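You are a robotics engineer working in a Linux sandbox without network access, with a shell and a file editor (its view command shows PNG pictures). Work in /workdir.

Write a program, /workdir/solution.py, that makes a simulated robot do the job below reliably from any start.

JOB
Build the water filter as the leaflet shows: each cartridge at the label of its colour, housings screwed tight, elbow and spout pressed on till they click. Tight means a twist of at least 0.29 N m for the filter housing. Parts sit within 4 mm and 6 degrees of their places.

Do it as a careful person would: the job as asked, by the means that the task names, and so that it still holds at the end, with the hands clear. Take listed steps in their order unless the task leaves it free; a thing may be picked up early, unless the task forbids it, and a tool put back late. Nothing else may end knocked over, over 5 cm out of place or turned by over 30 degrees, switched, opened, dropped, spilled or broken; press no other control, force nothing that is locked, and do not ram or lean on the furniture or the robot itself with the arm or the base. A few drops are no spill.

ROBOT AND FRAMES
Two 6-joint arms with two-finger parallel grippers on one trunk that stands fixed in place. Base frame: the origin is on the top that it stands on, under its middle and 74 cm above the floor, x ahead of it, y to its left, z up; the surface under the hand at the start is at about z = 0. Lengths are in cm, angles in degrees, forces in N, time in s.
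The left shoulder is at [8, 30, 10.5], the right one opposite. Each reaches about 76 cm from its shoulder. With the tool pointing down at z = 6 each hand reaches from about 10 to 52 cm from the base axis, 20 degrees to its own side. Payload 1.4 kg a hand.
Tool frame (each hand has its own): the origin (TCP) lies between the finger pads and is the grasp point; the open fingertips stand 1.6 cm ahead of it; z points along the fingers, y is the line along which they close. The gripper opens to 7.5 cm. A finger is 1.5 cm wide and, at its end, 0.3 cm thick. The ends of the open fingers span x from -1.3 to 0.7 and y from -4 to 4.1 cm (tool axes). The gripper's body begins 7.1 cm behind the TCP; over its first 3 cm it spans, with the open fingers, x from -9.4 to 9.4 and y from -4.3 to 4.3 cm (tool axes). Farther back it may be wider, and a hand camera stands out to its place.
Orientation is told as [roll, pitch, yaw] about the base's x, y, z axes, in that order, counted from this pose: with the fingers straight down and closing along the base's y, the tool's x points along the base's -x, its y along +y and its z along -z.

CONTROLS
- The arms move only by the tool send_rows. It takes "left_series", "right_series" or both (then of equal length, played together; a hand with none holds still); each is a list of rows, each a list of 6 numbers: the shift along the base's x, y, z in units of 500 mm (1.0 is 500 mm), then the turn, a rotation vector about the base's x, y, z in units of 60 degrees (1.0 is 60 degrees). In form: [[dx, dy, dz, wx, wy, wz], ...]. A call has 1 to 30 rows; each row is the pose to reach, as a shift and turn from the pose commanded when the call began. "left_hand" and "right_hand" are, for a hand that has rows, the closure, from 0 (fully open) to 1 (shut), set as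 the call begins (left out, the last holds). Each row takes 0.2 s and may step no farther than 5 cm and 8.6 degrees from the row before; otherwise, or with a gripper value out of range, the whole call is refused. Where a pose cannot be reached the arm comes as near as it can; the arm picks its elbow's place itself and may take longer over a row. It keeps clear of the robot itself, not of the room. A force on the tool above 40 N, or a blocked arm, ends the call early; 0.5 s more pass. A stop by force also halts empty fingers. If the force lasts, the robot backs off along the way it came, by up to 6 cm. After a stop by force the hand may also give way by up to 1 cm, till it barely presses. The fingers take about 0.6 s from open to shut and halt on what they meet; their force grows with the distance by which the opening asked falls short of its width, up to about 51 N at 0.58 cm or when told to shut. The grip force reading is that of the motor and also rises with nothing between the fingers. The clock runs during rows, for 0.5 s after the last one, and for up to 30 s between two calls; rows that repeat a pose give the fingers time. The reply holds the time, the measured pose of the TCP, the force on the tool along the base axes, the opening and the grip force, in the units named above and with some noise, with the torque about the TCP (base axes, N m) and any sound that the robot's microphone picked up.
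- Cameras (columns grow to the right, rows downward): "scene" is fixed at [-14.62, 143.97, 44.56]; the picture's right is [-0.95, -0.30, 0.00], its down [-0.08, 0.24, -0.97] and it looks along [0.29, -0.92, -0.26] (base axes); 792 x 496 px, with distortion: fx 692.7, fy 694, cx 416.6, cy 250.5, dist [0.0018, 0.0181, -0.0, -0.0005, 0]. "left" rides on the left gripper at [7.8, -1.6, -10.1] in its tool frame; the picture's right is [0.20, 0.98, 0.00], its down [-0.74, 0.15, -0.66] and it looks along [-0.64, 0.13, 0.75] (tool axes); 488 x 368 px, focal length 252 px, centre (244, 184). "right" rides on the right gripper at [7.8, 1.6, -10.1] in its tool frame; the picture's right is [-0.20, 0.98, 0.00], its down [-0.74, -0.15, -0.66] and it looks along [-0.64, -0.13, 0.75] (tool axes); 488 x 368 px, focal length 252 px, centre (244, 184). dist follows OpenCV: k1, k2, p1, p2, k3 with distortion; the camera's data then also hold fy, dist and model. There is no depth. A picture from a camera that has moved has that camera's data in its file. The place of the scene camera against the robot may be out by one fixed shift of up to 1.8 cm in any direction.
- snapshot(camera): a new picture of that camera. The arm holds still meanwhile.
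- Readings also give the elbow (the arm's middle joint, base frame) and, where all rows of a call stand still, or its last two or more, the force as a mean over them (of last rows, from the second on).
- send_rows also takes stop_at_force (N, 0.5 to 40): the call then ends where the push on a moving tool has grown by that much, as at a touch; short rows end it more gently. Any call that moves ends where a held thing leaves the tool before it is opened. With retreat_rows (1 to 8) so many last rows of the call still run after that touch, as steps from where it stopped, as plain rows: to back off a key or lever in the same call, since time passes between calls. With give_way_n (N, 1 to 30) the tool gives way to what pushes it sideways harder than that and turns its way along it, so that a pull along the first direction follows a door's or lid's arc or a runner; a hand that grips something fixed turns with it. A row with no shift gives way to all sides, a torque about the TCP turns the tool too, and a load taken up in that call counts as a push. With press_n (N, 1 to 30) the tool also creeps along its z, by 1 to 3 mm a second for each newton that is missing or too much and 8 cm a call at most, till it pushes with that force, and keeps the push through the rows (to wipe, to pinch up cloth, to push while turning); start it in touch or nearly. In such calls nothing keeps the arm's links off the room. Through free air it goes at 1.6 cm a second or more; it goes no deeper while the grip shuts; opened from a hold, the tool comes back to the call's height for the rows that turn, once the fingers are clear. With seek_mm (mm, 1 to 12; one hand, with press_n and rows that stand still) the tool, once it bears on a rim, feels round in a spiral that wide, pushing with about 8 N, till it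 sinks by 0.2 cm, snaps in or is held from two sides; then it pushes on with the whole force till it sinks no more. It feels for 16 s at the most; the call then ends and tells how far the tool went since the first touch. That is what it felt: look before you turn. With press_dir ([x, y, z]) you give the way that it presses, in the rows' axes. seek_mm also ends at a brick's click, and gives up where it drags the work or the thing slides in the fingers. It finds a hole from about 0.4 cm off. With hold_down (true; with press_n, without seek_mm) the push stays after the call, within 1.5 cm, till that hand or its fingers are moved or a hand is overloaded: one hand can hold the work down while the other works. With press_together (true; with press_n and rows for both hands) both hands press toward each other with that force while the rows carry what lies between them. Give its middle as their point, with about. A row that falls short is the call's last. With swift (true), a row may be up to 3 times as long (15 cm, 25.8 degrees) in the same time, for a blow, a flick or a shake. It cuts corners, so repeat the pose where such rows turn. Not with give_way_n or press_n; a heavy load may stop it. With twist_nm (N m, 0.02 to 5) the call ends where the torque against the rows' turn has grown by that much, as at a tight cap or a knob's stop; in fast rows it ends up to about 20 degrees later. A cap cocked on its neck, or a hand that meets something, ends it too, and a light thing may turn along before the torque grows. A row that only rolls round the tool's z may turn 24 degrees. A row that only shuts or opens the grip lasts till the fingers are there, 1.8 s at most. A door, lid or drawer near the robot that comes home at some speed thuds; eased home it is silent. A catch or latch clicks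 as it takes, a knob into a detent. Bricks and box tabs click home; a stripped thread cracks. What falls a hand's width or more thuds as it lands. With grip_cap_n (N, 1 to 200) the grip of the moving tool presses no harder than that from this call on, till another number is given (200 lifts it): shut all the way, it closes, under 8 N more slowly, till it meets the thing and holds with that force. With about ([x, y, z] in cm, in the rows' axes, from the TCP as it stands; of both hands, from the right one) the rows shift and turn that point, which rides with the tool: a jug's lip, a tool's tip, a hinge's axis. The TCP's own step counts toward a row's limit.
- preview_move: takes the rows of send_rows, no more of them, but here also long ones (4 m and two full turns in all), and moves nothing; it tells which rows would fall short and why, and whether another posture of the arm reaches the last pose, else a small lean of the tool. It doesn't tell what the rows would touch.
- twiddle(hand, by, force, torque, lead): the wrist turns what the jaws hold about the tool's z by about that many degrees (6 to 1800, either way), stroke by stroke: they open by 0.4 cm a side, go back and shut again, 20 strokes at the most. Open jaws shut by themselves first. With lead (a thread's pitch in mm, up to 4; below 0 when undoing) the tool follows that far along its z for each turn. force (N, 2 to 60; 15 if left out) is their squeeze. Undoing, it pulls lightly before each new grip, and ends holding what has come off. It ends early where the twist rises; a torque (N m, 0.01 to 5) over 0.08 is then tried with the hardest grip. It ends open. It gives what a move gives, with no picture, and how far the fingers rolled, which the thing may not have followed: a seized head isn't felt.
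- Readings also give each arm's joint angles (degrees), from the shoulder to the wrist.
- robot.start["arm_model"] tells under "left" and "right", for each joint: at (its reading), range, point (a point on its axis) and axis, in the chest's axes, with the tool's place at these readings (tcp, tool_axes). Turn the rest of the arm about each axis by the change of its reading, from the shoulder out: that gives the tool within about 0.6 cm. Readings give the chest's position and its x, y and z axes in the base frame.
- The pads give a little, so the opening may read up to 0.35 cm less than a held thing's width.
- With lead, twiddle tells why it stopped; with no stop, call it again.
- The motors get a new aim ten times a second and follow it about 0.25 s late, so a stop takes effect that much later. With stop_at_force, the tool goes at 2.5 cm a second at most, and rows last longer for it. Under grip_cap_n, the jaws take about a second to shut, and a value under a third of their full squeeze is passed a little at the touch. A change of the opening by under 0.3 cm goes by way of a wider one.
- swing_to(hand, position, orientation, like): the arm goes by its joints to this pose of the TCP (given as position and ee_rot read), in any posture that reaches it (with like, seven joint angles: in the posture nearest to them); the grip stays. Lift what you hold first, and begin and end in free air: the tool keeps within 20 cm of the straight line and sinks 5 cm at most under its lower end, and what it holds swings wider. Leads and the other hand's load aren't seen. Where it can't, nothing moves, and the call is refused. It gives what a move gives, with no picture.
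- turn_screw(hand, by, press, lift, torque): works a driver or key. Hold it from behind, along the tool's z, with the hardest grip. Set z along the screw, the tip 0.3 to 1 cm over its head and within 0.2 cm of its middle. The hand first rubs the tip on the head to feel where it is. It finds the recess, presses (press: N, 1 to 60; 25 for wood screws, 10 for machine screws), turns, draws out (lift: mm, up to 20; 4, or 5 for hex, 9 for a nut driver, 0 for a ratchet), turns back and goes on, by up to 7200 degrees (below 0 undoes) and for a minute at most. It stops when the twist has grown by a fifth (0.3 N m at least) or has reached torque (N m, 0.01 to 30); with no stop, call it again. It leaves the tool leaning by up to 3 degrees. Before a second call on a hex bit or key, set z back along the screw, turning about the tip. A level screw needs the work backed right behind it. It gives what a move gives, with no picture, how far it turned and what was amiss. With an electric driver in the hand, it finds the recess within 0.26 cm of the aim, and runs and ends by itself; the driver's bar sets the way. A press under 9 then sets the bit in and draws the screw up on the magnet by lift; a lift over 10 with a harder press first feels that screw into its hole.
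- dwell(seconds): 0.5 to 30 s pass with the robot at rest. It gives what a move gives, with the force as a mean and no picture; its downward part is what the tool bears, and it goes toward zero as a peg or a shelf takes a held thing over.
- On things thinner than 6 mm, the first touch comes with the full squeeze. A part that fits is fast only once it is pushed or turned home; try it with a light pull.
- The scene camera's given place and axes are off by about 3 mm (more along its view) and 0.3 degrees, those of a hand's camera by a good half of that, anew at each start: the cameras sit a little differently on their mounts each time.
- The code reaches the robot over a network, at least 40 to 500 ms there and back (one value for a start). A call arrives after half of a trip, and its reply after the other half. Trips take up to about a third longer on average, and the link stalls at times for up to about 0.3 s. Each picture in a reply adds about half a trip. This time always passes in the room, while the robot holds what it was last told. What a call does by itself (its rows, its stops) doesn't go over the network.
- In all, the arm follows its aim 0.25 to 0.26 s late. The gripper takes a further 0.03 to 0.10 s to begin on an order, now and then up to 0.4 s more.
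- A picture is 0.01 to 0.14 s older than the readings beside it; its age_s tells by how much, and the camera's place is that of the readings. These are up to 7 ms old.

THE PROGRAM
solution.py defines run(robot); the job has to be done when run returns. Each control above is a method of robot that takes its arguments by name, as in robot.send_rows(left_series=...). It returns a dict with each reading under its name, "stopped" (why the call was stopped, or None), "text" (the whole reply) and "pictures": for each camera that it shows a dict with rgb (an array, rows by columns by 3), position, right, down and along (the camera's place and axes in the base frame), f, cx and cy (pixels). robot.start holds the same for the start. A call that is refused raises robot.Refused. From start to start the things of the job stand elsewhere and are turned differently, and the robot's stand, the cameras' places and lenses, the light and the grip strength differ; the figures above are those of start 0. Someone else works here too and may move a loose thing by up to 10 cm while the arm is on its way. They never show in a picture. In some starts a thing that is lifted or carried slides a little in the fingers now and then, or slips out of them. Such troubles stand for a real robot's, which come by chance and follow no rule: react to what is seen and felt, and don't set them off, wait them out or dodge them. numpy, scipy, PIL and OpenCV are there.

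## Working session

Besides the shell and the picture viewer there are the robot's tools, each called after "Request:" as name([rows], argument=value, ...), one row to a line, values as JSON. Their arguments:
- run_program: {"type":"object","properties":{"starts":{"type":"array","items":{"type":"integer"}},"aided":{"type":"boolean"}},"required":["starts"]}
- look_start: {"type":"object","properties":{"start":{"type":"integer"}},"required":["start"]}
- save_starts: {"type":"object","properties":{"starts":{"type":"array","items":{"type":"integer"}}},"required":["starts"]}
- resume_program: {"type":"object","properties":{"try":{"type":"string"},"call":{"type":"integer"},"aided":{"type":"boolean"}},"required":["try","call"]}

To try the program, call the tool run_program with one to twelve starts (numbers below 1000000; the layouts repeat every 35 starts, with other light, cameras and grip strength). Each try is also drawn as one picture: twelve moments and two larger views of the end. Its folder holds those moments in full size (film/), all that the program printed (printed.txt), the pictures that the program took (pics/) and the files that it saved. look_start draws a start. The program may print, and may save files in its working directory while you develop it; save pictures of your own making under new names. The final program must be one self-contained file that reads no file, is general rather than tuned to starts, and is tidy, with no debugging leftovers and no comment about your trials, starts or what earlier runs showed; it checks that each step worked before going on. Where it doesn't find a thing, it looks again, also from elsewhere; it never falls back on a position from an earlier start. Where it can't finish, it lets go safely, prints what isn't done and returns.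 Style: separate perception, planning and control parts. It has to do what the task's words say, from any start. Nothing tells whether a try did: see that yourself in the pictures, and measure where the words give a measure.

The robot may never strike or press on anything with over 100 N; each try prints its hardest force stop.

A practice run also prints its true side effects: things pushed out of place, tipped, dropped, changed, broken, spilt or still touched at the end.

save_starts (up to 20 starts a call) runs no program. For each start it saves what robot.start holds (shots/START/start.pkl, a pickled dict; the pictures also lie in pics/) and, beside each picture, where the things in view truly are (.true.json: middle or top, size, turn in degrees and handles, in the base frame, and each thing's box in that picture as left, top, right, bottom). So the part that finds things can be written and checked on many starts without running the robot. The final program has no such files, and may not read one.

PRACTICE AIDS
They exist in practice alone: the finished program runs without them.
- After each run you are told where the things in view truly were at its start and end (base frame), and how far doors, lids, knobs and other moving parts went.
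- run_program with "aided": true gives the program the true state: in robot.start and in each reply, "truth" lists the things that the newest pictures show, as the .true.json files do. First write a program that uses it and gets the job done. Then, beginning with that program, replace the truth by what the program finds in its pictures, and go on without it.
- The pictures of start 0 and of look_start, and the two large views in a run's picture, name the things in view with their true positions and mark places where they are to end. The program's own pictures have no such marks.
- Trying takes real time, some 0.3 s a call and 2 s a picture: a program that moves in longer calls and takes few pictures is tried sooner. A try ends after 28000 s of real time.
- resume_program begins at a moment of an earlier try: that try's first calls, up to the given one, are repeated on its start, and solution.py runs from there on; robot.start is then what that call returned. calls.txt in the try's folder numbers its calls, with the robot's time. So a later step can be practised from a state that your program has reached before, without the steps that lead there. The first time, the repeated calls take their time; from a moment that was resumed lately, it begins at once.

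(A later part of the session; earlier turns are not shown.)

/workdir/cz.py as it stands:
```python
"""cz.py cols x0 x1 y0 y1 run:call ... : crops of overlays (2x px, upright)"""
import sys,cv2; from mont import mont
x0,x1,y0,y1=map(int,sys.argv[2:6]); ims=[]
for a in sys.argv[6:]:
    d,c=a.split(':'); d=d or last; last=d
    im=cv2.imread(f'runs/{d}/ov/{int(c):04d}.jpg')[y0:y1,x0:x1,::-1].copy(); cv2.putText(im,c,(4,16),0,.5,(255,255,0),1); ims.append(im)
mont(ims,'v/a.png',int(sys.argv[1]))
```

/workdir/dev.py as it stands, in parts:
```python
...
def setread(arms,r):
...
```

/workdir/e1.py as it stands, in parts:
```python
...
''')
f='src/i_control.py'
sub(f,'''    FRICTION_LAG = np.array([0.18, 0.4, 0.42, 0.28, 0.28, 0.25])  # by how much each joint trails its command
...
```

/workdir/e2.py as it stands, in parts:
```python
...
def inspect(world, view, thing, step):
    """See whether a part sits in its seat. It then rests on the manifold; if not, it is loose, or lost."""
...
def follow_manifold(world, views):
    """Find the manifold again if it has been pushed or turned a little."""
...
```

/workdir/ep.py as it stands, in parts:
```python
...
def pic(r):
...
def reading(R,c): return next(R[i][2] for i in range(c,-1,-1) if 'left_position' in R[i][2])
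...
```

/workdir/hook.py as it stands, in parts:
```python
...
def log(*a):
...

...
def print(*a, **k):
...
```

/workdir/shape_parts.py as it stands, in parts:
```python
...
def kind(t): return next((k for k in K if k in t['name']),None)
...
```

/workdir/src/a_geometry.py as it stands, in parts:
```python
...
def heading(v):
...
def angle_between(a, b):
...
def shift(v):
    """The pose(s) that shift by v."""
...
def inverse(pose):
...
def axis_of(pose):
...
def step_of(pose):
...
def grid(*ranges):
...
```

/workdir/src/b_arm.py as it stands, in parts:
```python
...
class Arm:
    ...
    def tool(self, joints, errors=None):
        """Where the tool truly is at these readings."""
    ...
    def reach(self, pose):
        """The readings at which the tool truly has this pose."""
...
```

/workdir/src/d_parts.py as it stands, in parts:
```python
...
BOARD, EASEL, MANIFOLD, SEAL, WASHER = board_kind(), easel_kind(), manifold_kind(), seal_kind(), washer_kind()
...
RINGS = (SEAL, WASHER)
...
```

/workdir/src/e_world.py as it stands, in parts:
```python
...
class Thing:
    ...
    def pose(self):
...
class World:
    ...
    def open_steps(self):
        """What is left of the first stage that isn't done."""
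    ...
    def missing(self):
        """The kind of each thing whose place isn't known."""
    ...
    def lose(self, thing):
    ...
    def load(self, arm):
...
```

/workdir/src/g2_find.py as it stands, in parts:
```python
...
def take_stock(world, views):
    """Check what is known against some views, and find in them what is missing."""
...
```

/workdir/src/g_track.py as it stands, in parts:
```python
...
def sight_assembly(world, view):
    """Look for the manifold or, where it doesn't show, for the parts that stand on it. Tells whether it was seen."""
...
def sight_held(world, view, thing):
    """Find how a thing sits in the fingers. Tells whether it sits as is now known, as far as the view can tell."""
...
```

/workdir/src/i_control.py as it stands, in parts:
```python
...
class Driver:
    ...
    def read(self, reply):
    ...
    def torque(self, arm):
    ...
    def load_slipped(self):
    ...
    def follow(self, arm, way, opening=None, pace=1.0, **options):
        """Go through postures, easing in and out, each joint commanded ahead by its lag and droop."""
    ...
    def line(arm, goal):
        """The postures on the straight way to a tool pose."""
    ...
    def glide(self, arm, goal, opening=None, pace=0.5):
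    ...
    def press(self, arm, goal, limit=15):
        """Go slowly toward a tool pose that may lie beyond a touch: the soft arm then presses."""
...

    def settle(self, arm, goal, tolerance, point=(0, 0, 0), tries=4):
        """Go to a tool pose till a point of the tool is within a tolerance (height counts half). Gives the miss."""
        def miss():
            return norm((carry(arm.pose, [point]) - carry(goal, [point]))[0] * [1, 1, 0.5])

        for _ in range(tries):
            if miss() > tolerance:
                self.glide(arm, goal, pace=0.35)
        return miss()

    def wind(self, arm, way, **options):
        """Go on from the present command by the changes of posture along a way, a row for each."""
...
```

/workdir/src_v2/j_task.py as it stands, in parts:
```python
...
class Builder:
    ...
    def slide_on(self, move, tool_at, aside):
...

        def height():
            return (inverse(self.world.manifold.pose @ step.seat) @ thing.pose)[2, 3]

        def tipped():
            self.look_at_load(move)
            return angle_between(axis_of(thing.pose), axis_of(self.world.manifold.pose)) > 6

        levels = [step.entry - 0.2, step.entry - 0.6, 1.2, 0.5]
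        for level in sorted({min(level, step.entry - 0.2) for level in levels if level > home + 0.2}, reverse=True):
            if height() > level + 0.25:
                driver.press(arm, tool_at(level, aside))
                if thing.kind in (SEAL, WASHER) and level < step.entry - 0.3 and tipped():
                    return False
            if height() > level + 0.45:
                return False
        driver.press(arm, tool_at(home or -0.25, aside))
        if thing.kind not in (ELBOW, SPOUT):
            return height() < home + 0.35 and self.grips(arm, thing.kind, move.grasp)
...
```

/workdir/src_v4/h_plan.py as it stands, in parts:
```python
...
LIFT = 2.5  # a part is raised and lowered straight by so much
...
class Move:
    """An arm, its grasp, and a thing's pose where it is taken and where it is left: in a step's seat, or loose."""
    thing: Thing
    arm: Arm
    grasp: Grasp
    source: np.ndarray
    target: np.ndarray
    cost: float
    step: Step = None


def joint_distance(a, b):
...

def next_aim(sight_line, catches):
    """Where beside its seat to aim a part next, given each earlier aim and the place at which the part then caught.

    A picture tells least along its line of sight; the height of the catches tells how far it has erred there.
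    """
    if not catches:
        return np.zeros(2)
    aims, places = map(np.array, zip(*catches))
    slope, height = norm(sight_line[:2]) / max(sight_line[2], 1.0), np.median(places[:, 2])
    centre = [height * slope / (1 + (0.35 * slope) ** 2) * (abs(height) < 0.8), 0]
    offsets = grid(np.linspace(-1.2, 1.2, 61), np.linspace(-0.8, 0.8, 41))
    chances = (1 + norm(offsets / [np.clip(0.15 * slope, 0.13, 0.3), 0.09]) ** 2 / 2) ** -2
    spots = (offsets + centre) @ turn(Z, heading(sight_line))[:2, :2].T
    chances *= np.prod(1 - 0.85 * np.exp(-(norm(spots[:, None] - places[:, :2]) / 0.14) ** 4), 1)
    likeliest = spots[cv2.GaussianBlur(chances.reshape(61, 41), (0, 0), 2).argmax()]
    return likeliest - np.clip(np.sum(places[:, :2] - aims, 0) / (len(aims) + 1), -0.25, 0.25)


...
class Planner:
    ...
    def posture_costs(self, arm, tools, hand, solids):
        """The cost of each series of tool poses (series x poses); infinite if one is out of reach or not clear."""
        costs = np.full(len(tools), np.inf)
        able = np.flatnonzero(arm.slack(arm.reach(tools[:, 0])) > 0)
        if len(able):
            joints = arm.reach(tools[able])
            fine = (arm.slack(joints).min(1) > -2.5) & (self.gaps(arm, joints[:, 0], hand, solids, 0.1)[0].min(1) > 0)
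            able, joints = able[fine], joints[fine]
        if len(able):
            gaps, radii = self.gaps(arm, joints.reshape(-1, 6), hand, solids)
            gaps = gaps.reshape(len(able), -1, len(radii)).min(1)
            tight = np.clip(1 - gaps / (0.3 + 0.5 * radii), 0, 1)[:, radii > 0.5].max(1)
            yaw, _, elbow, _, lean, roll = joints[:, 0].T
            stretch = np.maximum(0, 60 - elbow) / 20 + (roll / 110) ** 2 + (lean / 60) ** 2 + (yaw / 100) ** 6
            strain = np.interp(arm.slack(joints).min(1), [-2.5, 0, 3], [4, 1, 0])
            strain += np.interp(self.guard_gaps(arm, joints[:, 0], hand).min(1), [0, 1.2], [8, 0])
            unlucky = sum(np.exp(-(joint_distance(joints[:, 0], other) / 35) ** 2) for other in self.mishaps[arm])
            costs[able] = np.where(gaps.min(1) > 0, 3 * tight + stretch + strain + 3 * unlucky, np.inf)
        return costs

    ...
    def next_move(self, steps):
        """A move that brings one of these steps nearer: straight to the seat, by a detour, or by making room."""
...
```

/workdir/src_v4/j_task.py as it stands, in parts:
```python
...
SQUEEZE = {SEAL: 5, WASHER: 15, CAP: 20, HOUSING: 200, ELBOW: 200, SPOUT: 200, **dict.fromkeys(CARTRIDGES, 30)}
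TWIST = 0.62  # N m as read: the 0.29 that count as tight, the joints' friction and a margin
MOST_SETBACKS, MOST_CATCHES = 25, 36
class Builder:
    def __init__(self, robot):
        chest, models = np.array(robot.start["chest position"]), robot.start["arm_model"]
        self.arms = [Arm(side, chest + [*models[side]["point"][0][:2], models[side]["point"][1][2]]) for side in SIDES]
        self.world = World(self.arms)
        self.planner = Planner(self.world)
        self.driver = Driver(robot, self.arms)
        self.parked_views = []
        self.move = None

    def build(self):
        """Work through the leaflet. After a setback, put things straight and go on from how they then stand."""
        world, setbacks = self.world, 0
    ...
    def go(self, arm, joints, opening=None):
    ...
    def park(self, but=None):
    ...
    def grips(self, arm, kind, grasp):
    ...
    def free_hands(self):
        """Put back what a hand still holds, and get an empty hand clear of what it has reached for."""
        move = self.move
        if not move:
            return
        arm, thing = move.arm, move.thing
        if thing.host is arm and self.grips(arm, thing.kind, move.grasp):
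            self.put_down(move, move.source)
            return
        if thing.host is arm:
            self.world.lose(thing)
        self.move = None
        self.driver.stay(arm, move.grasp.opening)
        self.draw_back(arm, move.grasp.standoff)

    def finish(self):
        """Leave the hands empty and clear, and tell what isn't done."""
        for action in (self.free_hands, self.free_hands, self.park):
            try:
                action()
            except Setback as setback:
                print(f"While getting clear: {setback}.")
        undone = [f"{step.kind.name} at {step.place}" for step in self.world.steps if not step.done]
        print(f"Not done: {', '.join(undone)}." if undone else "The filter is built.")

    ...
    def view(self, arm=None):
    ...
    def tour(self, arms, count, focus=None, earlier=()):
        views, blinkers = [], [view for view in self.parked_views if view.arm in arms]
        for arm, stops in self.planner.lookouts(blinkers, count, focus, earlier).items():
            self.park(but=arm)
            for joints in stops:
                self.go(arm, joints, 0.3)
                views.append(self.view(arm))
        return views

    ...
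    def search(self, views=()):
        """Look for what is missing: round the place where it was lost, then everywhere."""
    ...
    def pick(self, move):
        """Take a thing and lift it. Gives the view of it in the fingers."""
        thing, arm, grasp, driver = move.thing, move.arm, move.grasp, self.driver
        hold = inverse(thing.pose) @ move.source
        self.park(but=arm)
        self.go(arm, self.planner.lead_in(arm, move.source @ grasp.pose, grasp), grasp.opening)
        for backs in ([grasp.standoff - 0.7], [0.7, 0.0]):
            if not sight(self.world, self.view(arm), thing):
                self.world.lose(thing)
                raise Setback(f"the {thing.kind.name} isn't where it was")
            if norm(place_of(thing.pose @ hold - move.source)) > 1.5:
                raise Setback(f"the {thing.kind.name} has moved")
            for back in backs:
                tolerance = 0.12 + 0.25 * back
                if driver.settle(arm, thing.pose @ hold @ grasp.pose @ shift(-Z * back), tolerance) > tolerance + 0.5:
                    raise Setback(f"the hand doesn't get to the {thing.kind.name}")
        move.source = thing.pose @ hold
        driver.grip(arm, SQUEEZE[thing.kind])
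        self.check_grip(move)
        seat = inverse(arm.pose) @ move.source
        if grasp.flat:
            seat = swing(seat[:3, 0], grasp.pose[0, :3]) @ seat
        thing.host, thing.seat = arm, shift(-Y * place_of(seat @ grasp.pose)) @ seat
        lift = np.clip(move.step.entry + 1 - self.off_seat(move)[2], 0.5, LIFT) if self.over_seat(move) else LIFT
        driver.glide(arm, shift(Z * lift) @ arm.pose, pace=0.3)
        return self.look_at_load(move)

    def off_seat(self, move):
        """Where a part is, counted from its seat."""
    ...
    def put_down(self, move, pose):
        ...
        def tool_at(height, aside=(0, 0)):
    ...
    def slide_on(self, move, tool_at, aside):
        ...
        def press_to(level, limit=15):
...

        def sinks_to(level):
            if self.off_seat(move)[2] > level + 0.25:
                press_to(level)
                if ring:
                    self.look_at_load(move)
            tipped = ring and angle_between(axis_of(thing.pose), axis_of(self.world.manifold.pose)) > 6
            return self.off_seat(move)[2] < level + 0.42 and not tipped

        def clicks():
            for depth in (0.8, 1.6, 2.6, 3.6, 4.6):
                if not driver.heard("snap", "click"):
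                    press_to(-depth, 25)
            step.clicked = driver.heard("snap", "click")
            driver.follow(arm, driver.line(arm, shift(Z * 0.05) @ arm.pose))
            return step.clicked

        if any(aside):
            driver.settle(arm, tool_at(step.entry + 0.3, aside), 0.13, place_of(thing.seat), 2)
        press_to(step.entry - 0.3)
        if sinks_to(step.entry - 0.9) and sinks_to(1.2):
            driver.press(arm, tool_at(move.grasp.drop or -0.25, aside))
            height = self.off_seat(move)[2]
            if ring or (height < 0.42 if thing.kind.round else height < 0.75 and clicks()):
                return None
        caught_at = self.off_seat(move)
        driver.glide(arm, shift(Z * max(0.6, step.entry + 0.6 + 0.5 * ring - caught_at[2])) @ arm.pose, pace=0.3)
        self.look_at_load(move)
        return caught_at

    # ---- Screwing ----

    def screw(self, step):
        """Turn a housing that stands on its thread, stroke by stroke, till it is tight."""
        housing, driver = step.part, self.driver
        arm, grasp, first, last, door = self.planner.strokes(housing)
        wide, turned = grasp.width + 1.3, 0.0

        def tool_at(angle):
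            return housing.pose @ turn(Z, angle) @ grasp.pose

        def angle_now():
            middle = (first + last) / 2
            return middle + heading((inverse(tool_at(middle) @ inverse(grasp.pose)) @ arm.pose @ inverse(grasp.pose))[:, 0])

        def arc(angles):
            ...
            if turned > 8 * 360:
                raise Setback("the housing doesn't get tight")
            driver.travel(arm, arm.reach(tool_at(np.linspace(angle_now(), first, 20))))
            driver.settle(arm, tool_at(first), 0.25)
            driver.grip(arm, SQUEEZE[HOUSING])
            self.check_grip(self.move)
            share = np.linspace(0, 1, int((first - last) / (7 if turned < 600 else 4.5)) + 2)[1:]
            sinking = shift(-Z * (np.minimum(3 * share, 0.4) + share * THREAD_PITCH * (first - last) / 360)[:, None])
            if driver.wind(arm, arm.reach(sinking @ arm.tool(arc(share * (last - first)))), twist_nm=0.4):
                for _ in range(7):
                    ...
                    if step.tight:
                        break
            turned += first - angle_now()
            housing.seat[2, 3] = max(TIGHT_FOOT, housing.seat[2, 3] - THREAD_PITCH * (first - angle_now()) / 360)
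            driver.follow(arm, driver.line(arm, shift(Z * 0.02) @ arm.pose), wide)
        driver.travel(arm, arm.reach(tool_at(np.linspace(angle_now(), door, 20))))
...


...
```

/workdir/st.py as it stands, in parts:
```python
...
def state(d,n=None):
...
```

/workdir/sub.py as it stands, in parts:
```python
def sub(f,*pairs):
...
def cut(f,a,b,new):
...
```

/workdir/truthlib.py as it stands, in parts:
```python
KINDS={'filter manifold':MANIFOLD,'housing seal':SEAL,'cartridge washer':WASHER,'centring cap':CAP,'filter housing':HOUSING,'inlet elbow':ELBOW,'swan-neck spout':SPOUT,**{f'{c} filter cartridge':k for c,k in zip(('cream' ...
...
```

```bash
cd /workdir && cat > q.py <<'E'
import re,glob,numpy as np
np.set_printoptions(precision=2,suppress=True,linewidth=200)
V=lambda s,i=0:np.array(re.findall(r'\[([^\]]*)\]',s)[i].replace(',',' ').split(),float)
A={}
for d in sorted(glob.glob('runs/01[689]_start*')):
    L=open(d+'/log.txt').read().split('\n'); cur=None
    for l in L:
        if l.startswith('MOVE'):
            cur=dict(d=d[6:].replace('start',''),t=int(l.split()[4]),side=l.split()[2][0],s=l.split()[-1],m=0,fits=[],src=V(l),w=[],dst=V(l,1)) if 'seal' in l and 'station' in l else None
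            if cur: A.setdefault(cur['s'],[]).append(cur)
        if not cur: continue
        if 'SLIDE seal False' in l: cur['m']+=1
        if 'fit seal' in l and 'b' not in cur: cur['fits'].append(l)
        if 'rel before' in l and 'b' not in cur: cur['b']=V(l); cur['w']=w
        if ' w ' in l: w=float(l.split(' w ')[1].split()[0])
        if 'SLIDE seal True' in l: cur['e']=V(l)
        if 'SITS seal' in l and 'i' not in cur: cur['i']=V(l)
for s,v in sorted(A.items()):
    print(s,len(v),'end',np.median([c['e'] for c in v if 'e' in c],0),'sits',np.median([c['i'] for c in v if 'i' in c],0),'w',np.percentile([c['w'] for c in v if 'b' in c],[10,50,90]))
for c in A['3']:
    if 'b' in c and c['d'][1]!='6': print(c['d'],c['side'],c['t'],'m',c['m'],c['src'][:2].round(),c['dst'][:2].round(),'w',c['w'],c['b'],c.get('e'),' '.join(re.search(r'sup (\S+)',f)[1][1:]+'/'+re.search(r'tilt (\S+)',f)[1] for f in c['fits'][2:]))
E
python q.py
```

```text
1 36 end [-0.01  0.    0.56] sits [ 0.    0.    0.04  0.69 -0.17  0.  ] w [5.66 5.72 5.75]
2 38 end [ 0.01 -0.02  0.6 ] sits [ 0.    0.01  0.04  0.51 -0.26  0.  ] w [5.68 5.73 5.76]
3 43 end [-0.01 -0.01  0.61] sits [ 0.    0.01  0.07  0.1  -0.46  0.  ] w [5.65 5.7  5.75]
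18_0 l 0 m 0 [45. 40.] [34.  8.] w 5.71 [ 0.22 -0.19  2.02] [-0.    0.01  0.54] .86/2.5 .86/2.0 .88/1.8 .79/3.3 .89/0.9
18_13 l 20 m 0 [20. 30.] [15. -1.] w 5.73 [ 0.06 -0.14  2.04] [ 0.02 -0.03  0.51] .95/2.1 .96/3.4 .94/6.2 .92/4.3
18_14 l 0 m 0 [44. 29.] [34. -2.] w 5.75 [ 0.07 -0.13  1.78] [ 0.01 -0.01  0.64] .88/1.3 .94/0.3 .91/1.2 .85/1.0
18_16 l 0 m 0 [40. 29.] [29. -2.] w 5.77 [-0.05 -0.15  1.79] [-0.06 -0.01  0.53] .85/1.1 .90/1.5 .91/1.8 .89/1.0
18_17 r 30 m 0 [44. 10.] [ 33. -22.] w 5.71 [ 0.04 -0.05  2.02] [-0.09  0.06  0.97] .95/0.7 .94/1.1 .91/0.3 .89/0.2
18_2 l 0 m 0 [45. 39.] [21. 23.] w 5.7 [-0.12  0.01  2.18] [0.07 0.05 0.49] .86/1.0 .84/0.7 .89/2.0 .92/1.0
18_22 l 0 m 2 [35. 39.] [26. 25.] w 5.63 [-0.06  0.06  2.15] [0.   0.08 0.77] .92/3.3 .91/1.2 .86/1.9 .87/0.9
18_25 l 0 m 2 [44. 40.] [33.  8.] w 5.67 [0.02 0.13 2.28] [ 0.06 -0.14  1.04] .88/0.7 .93/0.6 .94/1.4 .92/0.6
18_25 l 0 m 0 [34.  7.] [33.  8.] w 5.7 [-0.06 -0.04  1.94] [-0.1  -0.04  0.27] .93/16.1 .93/16.3 .89/1.0
18_30 l 0 m 0 [26. 39.] [30.  9.] w 5.72 [ 0.   -0.1   1.89] [-0.04 -0.01  0.69] .80/0.1 .90/1.3 .89/1.7 .88/1.1
18_4 l 0 m 0 [20. 39.] [24. 10.] w 5.69 [ 0.03 -0.09  2.17] [-0.01 -0.03  0.6 ] .88/0.1 .95/0.8 .90/0.9 .87/0.3
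18_5 l 0 m 2 [21. 40.] [20. 24.] w 5.66 [-0.03 -0.13  2.09] [0.09 0.27 0.71] .82/0.5 .91/0.8 .92/1.1 .91/0.3
18_8 l 10 m 0 [45. 39.] [34.  7.] w 5.67 [-0.05  0.19  2.19] [-0.09 -0.06  0.41] .70/2.2 .86/2.5 .91/2.3 .92/0.9
19_1 l 0 m 0 [25. 30.] [34. -2.] w 5.75 [ 0.09 -0.17  1.68] [ 0.03 -0.03  0.52] .88/3.2 .86/1.3 .89/3.6 .76/1.6
19_10 l 0 m 0 [44. 30.] [ 7. 12.] w 5.76 [ 0.09 -0.05  2.19] [-0.03 -0.03  0.57] .86/0.9 .91/1.9 .93/2.2 .92/1.0
19_11 l 20 m 9 [44. 20.] [ 34. -12.] w 5.65 [ 0.14 -0.32  1.95] [0.66 0.54 1.18] .94/1.3 .94/1.0 .93/1.7 .91/0.6
19_11 l 20 m 0 [ 33. -11.] [ 33. -12.] w 5.7 [-0.    0.04  2.07] [0.08 0.01 0.92] .87/24.7 .94/0.8 .94/0.7
19_11 l 40 m 8 [ 34. -12.] [ 34. -12.] w 5.64 [ 0.   -0.03  1.72] None .72/17.3 .75/17.2 .74/0.7
19_11 l 20 m 0 [ 34. -12.] [ 34. -12.] w 5.64 [0.01 0.01 1.8 ] [-0.01 -0.12  0.42] .91/22.8 .92/0.3 .90/0.7
19_13 l 20 m 0 [20. 30.] [15. -1.] w 5.63 [-0.03 -0.07  2.29] [-0.05 -0.05  0.59] .95/1.4 .97/3.7 .95/3.9 .94/5.3 .94/4.2
19_15 l 0 m 0 [21. 39.] [29.  8.] w 5.68 [ 0.18 -0.11  1.84] [0.02 0.03 0.65] .91/0.4 .91/1.1 .94/0.1 .92/1.8 .92/0.7
19_16 l 20 m 0 [21. 29.] [29. -2.] w 5.66 [0.17 0.01 2.19] [-0.01  0.04  0.97] .93/2.6 .93/0.3 .92/2.7 .91/0.6
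19_2 l 0 m 3 [45. 39.] [21. 23.] w 5.72 [-0.05 -0.05  2.14] [-0.52 -0.73  1.02] .93/1.4 .91/0.6 .92/0.9 .92/0.3
19_20 l 0 m 2 [44. 39.] [31. 26.] w 5.81 [-0.09  0.03  2.16] [-0.1  -0.43  1.05] .83/1.3 .87/0.6 .90/0.7 .89/0.8
19_21 l 0 m 0 [21. 35.] [29.  3.] w 5.69 [-0.08  0.04  1.87] [-0.01 -0.07  0.66] .92/1.1 .88/0.4 .91/0.4 .87/1.4 .85/1.3
19_24 l 0 m 0 [26. 40.] [23.  7.] w 5.7 [-0.1  -0.04  2.13] [-0.04 -0.01  0.62] .93/1.9 .95/1.3 .92/1.8 .91/0.5
19_5 l 0 m 0 [21. 40.] [20. 24.] w 5.69 [-0.04  0.    2.15] [-0.04  0.01  0.65] .89/1.0 .91/0.5 .92/0.7 .90/0.2
19_7 l 30 m 0 [35. 20.] [ 34. -12.] w 5.75 [-0.02 -0.02  2.15] [-0.01  0.05  0.91] .94/0.8 .95/0.2 .94/0.3 .89/0.2
19_7 r 10 m 0 [ 34. -12.] [ 34. -12.] w 5.66 [ 0.01 -0.03  2.01] [ 0.01 -0.01  0.39] .88/12.9 .92/0.6 .90/0.3
```

```bash
cd /workdir && for x in 018_start17:118 019_start16:136 019_start7:121 018_start25:128; do d=${x%:*}; n=$(grep -n "^#${x#*:} " runs/$d/log.txt | cut -d: -f1); ./ll $d $((n-13)) $((n-3)) | cut -c1-120; echo; done; python cz.py 4 300 680 330 620 018_start17:111 :114 019_start16:129 :132 019_start7:114 :117 018_start25:120 :124
```

```text
#110 t195 r n2 [33.24,-21.85,8.87] F [2.1,1.2,0.9] w 5.71 7.3 
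#111s fit seal sup 0.89 n 86 moved [ 0.01 0. -0. ] turn 0.1 tilt 0.2 err [-0.27 -0.12 0.03] ttilt 0 [5.9,6.4]
 fit manifold sup 0.89 n 285 moved [-0.06 -0.04 0.11] turn 0.5 tilt 0.3 err [-0.2 -0.07 0.08] ttilt 0 [0.7,7.5]
 rel before [ 0.04 -0.05 2.02] [0. 0.]
#112 t196 r n3 S15 [33.28,-21.78,8.48] F [1.3,-0.2,3.1] w 5.71 7.3 
#113 t198 r n3 S15 [33.33,-21.83,7.89] F [1.0,1.6,4.9] w 5.71 7.1 
#114s fit seal sup 0.46 n 44 moved [-0.18 -0.4 -0.15] turn 27.5 tilt 27.0 err [-0.42 -0.46 -0.17] ttilt 21 [3.6,6.8]
#115 t199 r n2 S15 [33.33,-21.72,7.84] F [-1.1,0.2,6.8] w 5.71 7.1 
 SLIDE seal True [-0.09 0.06 0.97]

#128 t212 l n4 [28.27,-1.77,7.58] F [-0.2,1.2,-0.1] w 5.66 8.2 
#129s fit seal sup 0.91 n 87 moved [-0.04 -0.08 -0.07] turn 0.4 tilt 0.6 err [ 0.09 0.1 -0.11] ttilt 1 [6.0,6.6]
 fit manifold sup 0.85 n 178 moved [-0.03 -0.04 -0.14] turn 0.1 tilt 0.1 err [-0.01 -0.03 -0.16] ttilt 0 [0.7,7.5]
 rel before [0.17 0.01 2.19] [0. 0.]
#130 t214 l n3 S15 [28.34,-1.64,7.02] F [-1.1,0.5,1.0] w 5.66 9.0 
#131 t216 l n3 S15 [28.32,-1.62,6.55] F [-0.2,-0.1,2.6] w 5.67 5.1 
#132s fit seal sup 0.48 n 46 moved [-0.12 -0.13 0.11] turn 9.2 tilt 9.0 err [-0. -0.08 -0.02] ttilt 15 [4.0,6.6]
#133 t217 l n3 S15 [28.3,-1.62,6.36] F [1.5,-1.5,3.5] w 5.67 5.1 
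 SLIDE seal True [-0.01 0.04 0.97]

#113 t221 l n3 [33.23,-12.86,8.19] F [0.1,1.2,1.3] w 5.75 7.1 
#114s fit seal sup 0.89 n 85 moved [ 0. 0. -0.] turn 0.1 tilt 0.2 err [ 0.05 0.03 -0.06] ttilt 0 [6.1,6.6]
 fit manifold sup 0.85 n 176 moved [-0.03 -0.02 -0.02] turn 0.4 tilt 0.3 err [ 0.07 0.01 -0.05] ttilt 0 [0.7,7.5]
 rel before [-0.02 -0.02 2.15] [0. 0.]
#115 t223 l n3 S15 [33.2,-12.99,7.61] F [-0.6,1.5,1.0] w 5.75 7.2 
#116 t224 l n3 S15 [33.31,-12.93,7.22] F [0.7,-0.4,2.3] w 5.75 6.0 
#117s fit seal sup 0.50 n 48 moved [0.01 0.03 0.14] turn 9.5 tilt 9.1 err [0.18 0.07 0. ] ttilt 12 [4.3,6.4]
#118 t226 l n3 S15 [33.29,-12.88,6.96] F [-0.2,0.1,1.3] w 5.75 6.8 
 SLIDE seal True [-0.01 0.05 0.91]

#120s fit seal sup 0.92 n 88 moved [ 0. 0.02 -0.06] turn 1.0 tilt 22.9 err [-0.2 -0.04 0.17] ttilt 23 [5.2,8.0]
 SLIDE seal False [0.07 0.03 2.7 ]
 rel before [0.07 0.03 2.7 ] [ 0.08 -0.14]
#121 t193 l n12 [33.17,7.47,7.22] F [3.7,-2.3,1.1] w 5.64 6.4 
#122 t194 l n3 S15 [33.12,7.43,6.8] F [0.1,0.9,1.9] w 5.64 6.6 
#123 t195 l n3 S15 [33.09,7.46,6.23] F [0.2,-0.2,1.3] w 5.64 5.9 
#124s fit seal sup 0.30 n 29 moved [ 0.02 0. -0. ] turn 1.9 tilt 2.2 err [-0.26 -0.06 0.03] ttilt 14 [4.2,6.1]
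#125 t196 l n3 S15 [33.1,7.49,6.13] F [-0.8,0.1,4.6] w 5.64 6.1 
 SLIDE seal True [ 0.06 -0.14 1.04]
```

```bash
cd /workdir && cat > e3.py <<'E'
from sub import sub,cut
f='src/h_plan.py'
sub(f,'def next_aim(sight_line, catches):','def next_aim(kind, sight_line, catches):',
'''    A picture tells least along its line of sight; the height of the catches tells how far it has erred there.
''','''    A picture tells least along its line of sight; the height of the catches tells how far it has erred there,
    except for a ring, which tips in the fingers.
''','(abs(height) < 0.8), 0]','(abs(height) < 0.8 and kind not in RINGS), 0]',
'''    offsets = grid(np.linspace(-1.2, 1.2, 61), np.linspace(-0.8, 0.8, 41))
''','''    offsets = grid(np.linspace(-1.2, 1.2, 61), np.linspace(-0.8, 0.8, 41)) * (0.5 if kind in RINGS else 1)
''','np.maximum(0, 60 - elbow) / 20','np.maximum(0, 60 - elbow) / 12',
'''    step: Step = None
''','''    step: Step = None
    returns: int = 0  # how often the hand has set out to put the thing back
''')
f='src/j_task.py'
sub(f,'TWIST = 0.62 ','TWIST = 0.55 ','next_aim(sight_line, catches)','next_aim(thing.kind, sight_line, catches)',
'np.clip(move.step.entry + 1 - self.off_seat(move)[2], 0.5, LIFT)','max(move.step.entry + 1 - self.off_seat(move)[2], 0.5)')
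cut(f,'        if thing.host is arm and self.grips(','        self.move = None\n','''        if thing.host is arm and self.grips(arm, thing.kind, move.grasp) and not self.driver.load_slipped():
            move.returns += 1
            if move.returns < 3:
                self.put_down(move, move.source)
                return
            if move.returns == 3:
                self.driver.press(arm, shift(-Z * thing.pose[2, 3]) @ arm.pose, 8)
        if thing.host is arm:
            self.world.lose(thing)
''')
sub(f,'''        for action in (self.free_hands, self.free_hands, self.park):
''','''        for action in 4 * [self.free_hands] + [self.park]:
''')
cut(f,'        def sinks_to(level):','        def clicks():','''        def height():
            return self.off_seat(move)[2]

        def stays_level():
            seen = sight_held(self.world, self.view(arm), thing)
            return seen and angle_between(axis_of(thing.pose), axis_of(self.world.manifold.pose)) < 10

        def sinks_to(level):
            """Friction may keep the arm short, so a part that isn't clearly caught gets a second push."""
            for aim, highest in ((level, np.inf), (level - 0.45, level + 0.72 + ring)):
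                if level + 0.33 < height() < highest:
                    press_to(aim)
                    if ring and not stays_level():
                        return False
            return height() < level + 0.42

''')
cut(f,'        if sinks_to(step.entry - 0.9) and','        driver.glide(arm, shift(Z * max','''        caught_at = self.off_seat(move)
        if sinks_to(step.entry - 0.9) and sinks_to(1.2):
            driver.press(arm, tool_at(move.grasp.drop or -0.25, aside))
            if sinks_to(move.grasp.drop) if thing.kind.round else height() < 0.75 and clicks():
                return None
        caught_at[2] = height()
''')
cut(f,'            if driver.wind(arm, arm.reach(sinking','            turned +=','''            if driver.wind(arm, arm.reach(sinking @ arm.tool(arc(share * (last - first)))), twist_nm=alarm):
                step.tight = tightens()
                alarm = min(alarm + 0.05, 0.4)
''')
sub(f,'wide, turned = grasp.width + 1.3, 0.0','wide, turned, alarm = grasp.width + 1.3, 0.0, 0.27',
'''        self.park(but=arm)
        self.go(arm, arm.reach(tool_at(door)''','''        def tightens():
            """Twist harder by steps. The last ones also press down, so that the manifold doesn't turn along."""
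            for sinking in (0, 0, 0.3, 0.3, 0.3, 0.3, 0.3):
                driver.wind(arm, arm.reach(shift(-Z * sinking) @ arm.tool(arc([-1, -2, -2, -2]))))
                twist = driver.torque(arm) @ axis_of(housing.pose)
                if twist > TWIST:
                    break
            driver.relax(arm)
            return twist > TWIST

        self.park(but=arm)
        self.go(arm, arm.reach(tool_at(door)''',
'driver.follow(arm, driver.line(arm, shift(Z * 0.02) @ arm.pose), wide)','driver.relax(arm, wide)',
'driver.follow(arm, driver.line(arm, shift(Z * 0.05) @ arm.pose))','driver.relax(arm)',
'''        self.move = None
        inspect(self.world, self.view(arm), housing, step)
''','''        self.move = None
        if not sight_assembly(self.world, self.view(arm)):
            self.world.lost_at = self.world.manifold.middle
''','''            return middle + heading((inverse(tool_at(middle) @ inverse(grasp.pose)) @ arm.pose @ inverse(grasp.pose))[:, 0])
''','''            return middle + heading((grasp.pose @ inverse(tool_at(middle)) @ arm.pose @ inverse(grasp.pose))[:, 0])
''')
sub('src/i_control.py','''    def settle(''','''    def relax(self, arm, opening=None):
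        """Take the strain out of an arm that presses or twists."""
        self.follow(arm, self.line(arm, shift(Z * 0.03) @ arm.pose), opening)

    def settle(''')
E
python e3.py && python build.py truthlib.py hook.py; grep -h "SLIDE.*True" runs/019*/log.txt | sed 's/[][]/ /g' | awk '{k=$2; n[k]++; if($NF>m[k])m[k]=$NF; s[k]+=$NF; if($NF>0.33+0.5*(k=="seal"||k=="washer"))c[k]++} END{for(k in n)print k,n[k],s[k]/n[k],m[k],c[k]}'; n=$(grep -n "PRINT" runs/019_start10/log.txt | head -3); echo "$n"; grep -n "ADVANCE housing" runs/019_start10/log.txt
```

```text
orange 12 -0.15  
cap 36 -0.0252778 0.08 
washer 36 0.597778 0.84 1
cream 12 -0.144167  
spout 11 -0.0154545 0.16 
elbow 11 0.1 0.33 
seal 38 0.645526 1.18 7
black 12 -0.1175 0.05 
housing 34 0.0773529 0.18 
724:PRINT Trying again: the right arm has met something.
727:PRINT Trying again: the right arm has met something.
729:PRINT Trying again: the right arm has met something.
561:=== ADVANCE housing 3 call 340 cpu 28
629:=== ADVANCE housing 3 call 371 cpu 29
703:=== ADVANCE housing 3 call 430 cpu 31
```

```bash
cd /workdir && cat > q.py <<'E'
exec(open('ep.py').read().split("\nif __name__")[0])
def views(W,R,cs):
    o=[]
    for c in cs:
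        if R[c][0]=='snapshot':
            setread(W.arms,reading(R,c)); o.append(W.view(pic(R[c][2]),next(a for a in W.arms if a.side==R[c][1]['camera'])))
    return o
if __name__=='__main__':
    R=load('runs/019_start10'); B=state('019_start10',371); W=B.world; V=views(W,R,range(430,440))
    print(len(V),step_of(W.manifold.pose),sight_assembly(W,V[0])); t=time.time(); follow_manifold(W,V); print(step_of(W.manifold.pose),time.time()-t)
    print([t for t in R[430][2]['truth'] if 'manif' in t['name']])
    for s in W.steps[12:13]: s.tight=True
    for st in (W.open_steps(),W.steps[15:16],W.steps[16:]):
        m=B.planner.next_move(st); print(m and (m.thing.kind.name,m.arm.side,m.cost,m.step and m.step.place))
E
python q.py; cp q.py vw.py; grep -n "PRINT\|ADVANCE" runs/019_start24/log.txt | head -8;  grep -n "PRINT\|ADVANCE" runs/019_start11/log.txt | head -18
```

```text
3 [  15.71   12.31    3.76    1.79   -0.05 -178.01] False
[ 15.24  13.28   3.65  -1.07  -0.11 171.12] 0.5910487174987793
[{'name': 'filter manifold', 'centre': [15.3, 13.3, 3.8], 'size': [33.0, 10.4, 6.8], 'yaw': 171.0, 'tilt': 1, 'foot_top_z': [0.0, 7.6]}]
('housing', 'right', np.float64(2.2242972480913634), 'station 2')
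('elbow', 'left', np.float64(5.31092545525889), 'IN')
('spout', 'left', np.float64(4.843091113541103), 'OUT')
39:=== ADVANCE seal 3 call 38 cpu 15
83:=== ADVANCE seal 2 call 64 cpu 17
102:PRINT Trying again: the left arm was stopped in row 10 (left hand): the held thing left the tool; the commanded pose is now the measured one.
105:=== ADVANCE seal 2 call 79 cpu 17
114:=== ADVANCE seal 1 call 85 cpu 18
161:=== ADVANCE washer 3 call 114 cpu 19
204:=== ADVANCE washer 2 call 139 cpu 20
246:=== ADVANCE washer 1 call 163 cpu 21
39:=== ADVANCE seal 3 call 38 cpu 12
84:=== ADVANCE seal 2 call 65 cpu 13
128:=== ADVANCE seal 1 call 91 cpu 14
284:PRINT Trying again: the seal doesn't sit right.
285:=== ADVANCE seal 1 call 188 cpu 17
305:PRINT Trying again: the right arm was stopped in row 4 (right hand): the held thing left the tool; the commanded pose is now the measured one.
307:PRINT Trying again: the right arm was stopped in row 3 (right hand): the held thing left the tool; the commanded pose is now the measured one.
309:PRINT Trying again: the seal isn't in the fingers.
312:=== ADVANCE seal 1 call 206 cpu 18
359:PRINT Trying again: the seal doesn't sit right.
360:=== ADVANCE seal 1 call 237 cpu 21
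374:PRINT Trying again: the seal isn't where it was.
377:=== ADVANCE seal 1 call 249 cpu 24
408:PRINT Trying again: no way is found to mount the seal.
409:=== ADVANCE seal 1 call 278 cpu 37
525:PRINT Trying again: the left arm was stopped in row 3 (left hand): the held thing left the tool; the commanded pose is now the measured one.
527:PRINT Trying again: the seal isn't in the fingers.
530:=== ADVANCE seal 1 call 351 cpu 40
```

```bash
cd /workdir && cat > q.py <<'E'
exec(open('vw.py').read().split("\nif __name__")[0])
for d,spans in (('019_start24',[(79,85)]),('019_start11',[(206,213),(237,244),(249,256),(278,285),(351,358)])):
    R=load('runs/'+d)
    for a,b in spans:
        B=state(d,a); W=B.world; V=views(W,R,range(a+1,b+1))[:3]; t=time.time(); old=list(W.things); take_stock(W,V)
        print(d,a,len(V),f'{time.time()-t:.1f}s',[bool(s.part) for s in W.steps[:3]],[k.name for k in W.missing()],[(t.middle,round(angle_between(axis_of(t.pose),Z))) for t in W.things if t not in old],W.glimpsed_at)
        print('   true',{(*t['centre'],t['tilt']) for c in range(a+1,b+1) if R[c][0]=='snapshot' for t in R[c][2]['truth'] if KINDS.get(t['name']) is SEAL})
E
python q.py
```

```text
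019_start24 79 3 2.0s [True, False, False] [] [(array([44.24, 36.14,  0.95]), 0)] None
   true {(25.5, 39.5, 1.7, 0), (44.1, 36.0, 1.0, 0), (26.8, 23.5, 4.2, 0)}
019_start11 206 3 1.9s [True, True, False] [] [(array([ 33.4 , -10.64,   5.36]), 22)] None
   true {(33.3, -10.8, 5.4, 22), (33.5, -4.0, 4.2, 0), (33.5, 4.4, 4.2, 0)}
019_start11 237 3 1.8s [True, True, False] [] [(array([ 33.64, -12.39,   5.14]), 16)] None
   true {(33.6, -12.5, 5.1, 17), (33.5, -4.0, 4.2, 0), (33.5, 4.4, 4.2, 0)}
019_start11 249 3 1.6s [True, True, False] [] [(array([ 33.87, -12.6 ,   4.87]), 22)] None
   true {(33.6, -12.5, 5.1, 17), (33.5, -4.0, 4.2, 0), (33.5, 4.4, 4.2, 0)}
019_start11 278 2 1.5s [True, True, False] [] [] None
   true {(33.6, -12.5, 5.1, 17), (33.5, -4.0, 4.2, 0), (33.5, 4.4, 4.2, 0)}
019_start11 351 3 2.0s [True, True, False] [] [(array([ 33.69, -12.13,   5.29]), 21)] None
   true {(33.7, -12.3, 5.2, 23), (33.5, -4.0, 4.2, 0), (33.5, 4.4, 4.2, 0)}
```

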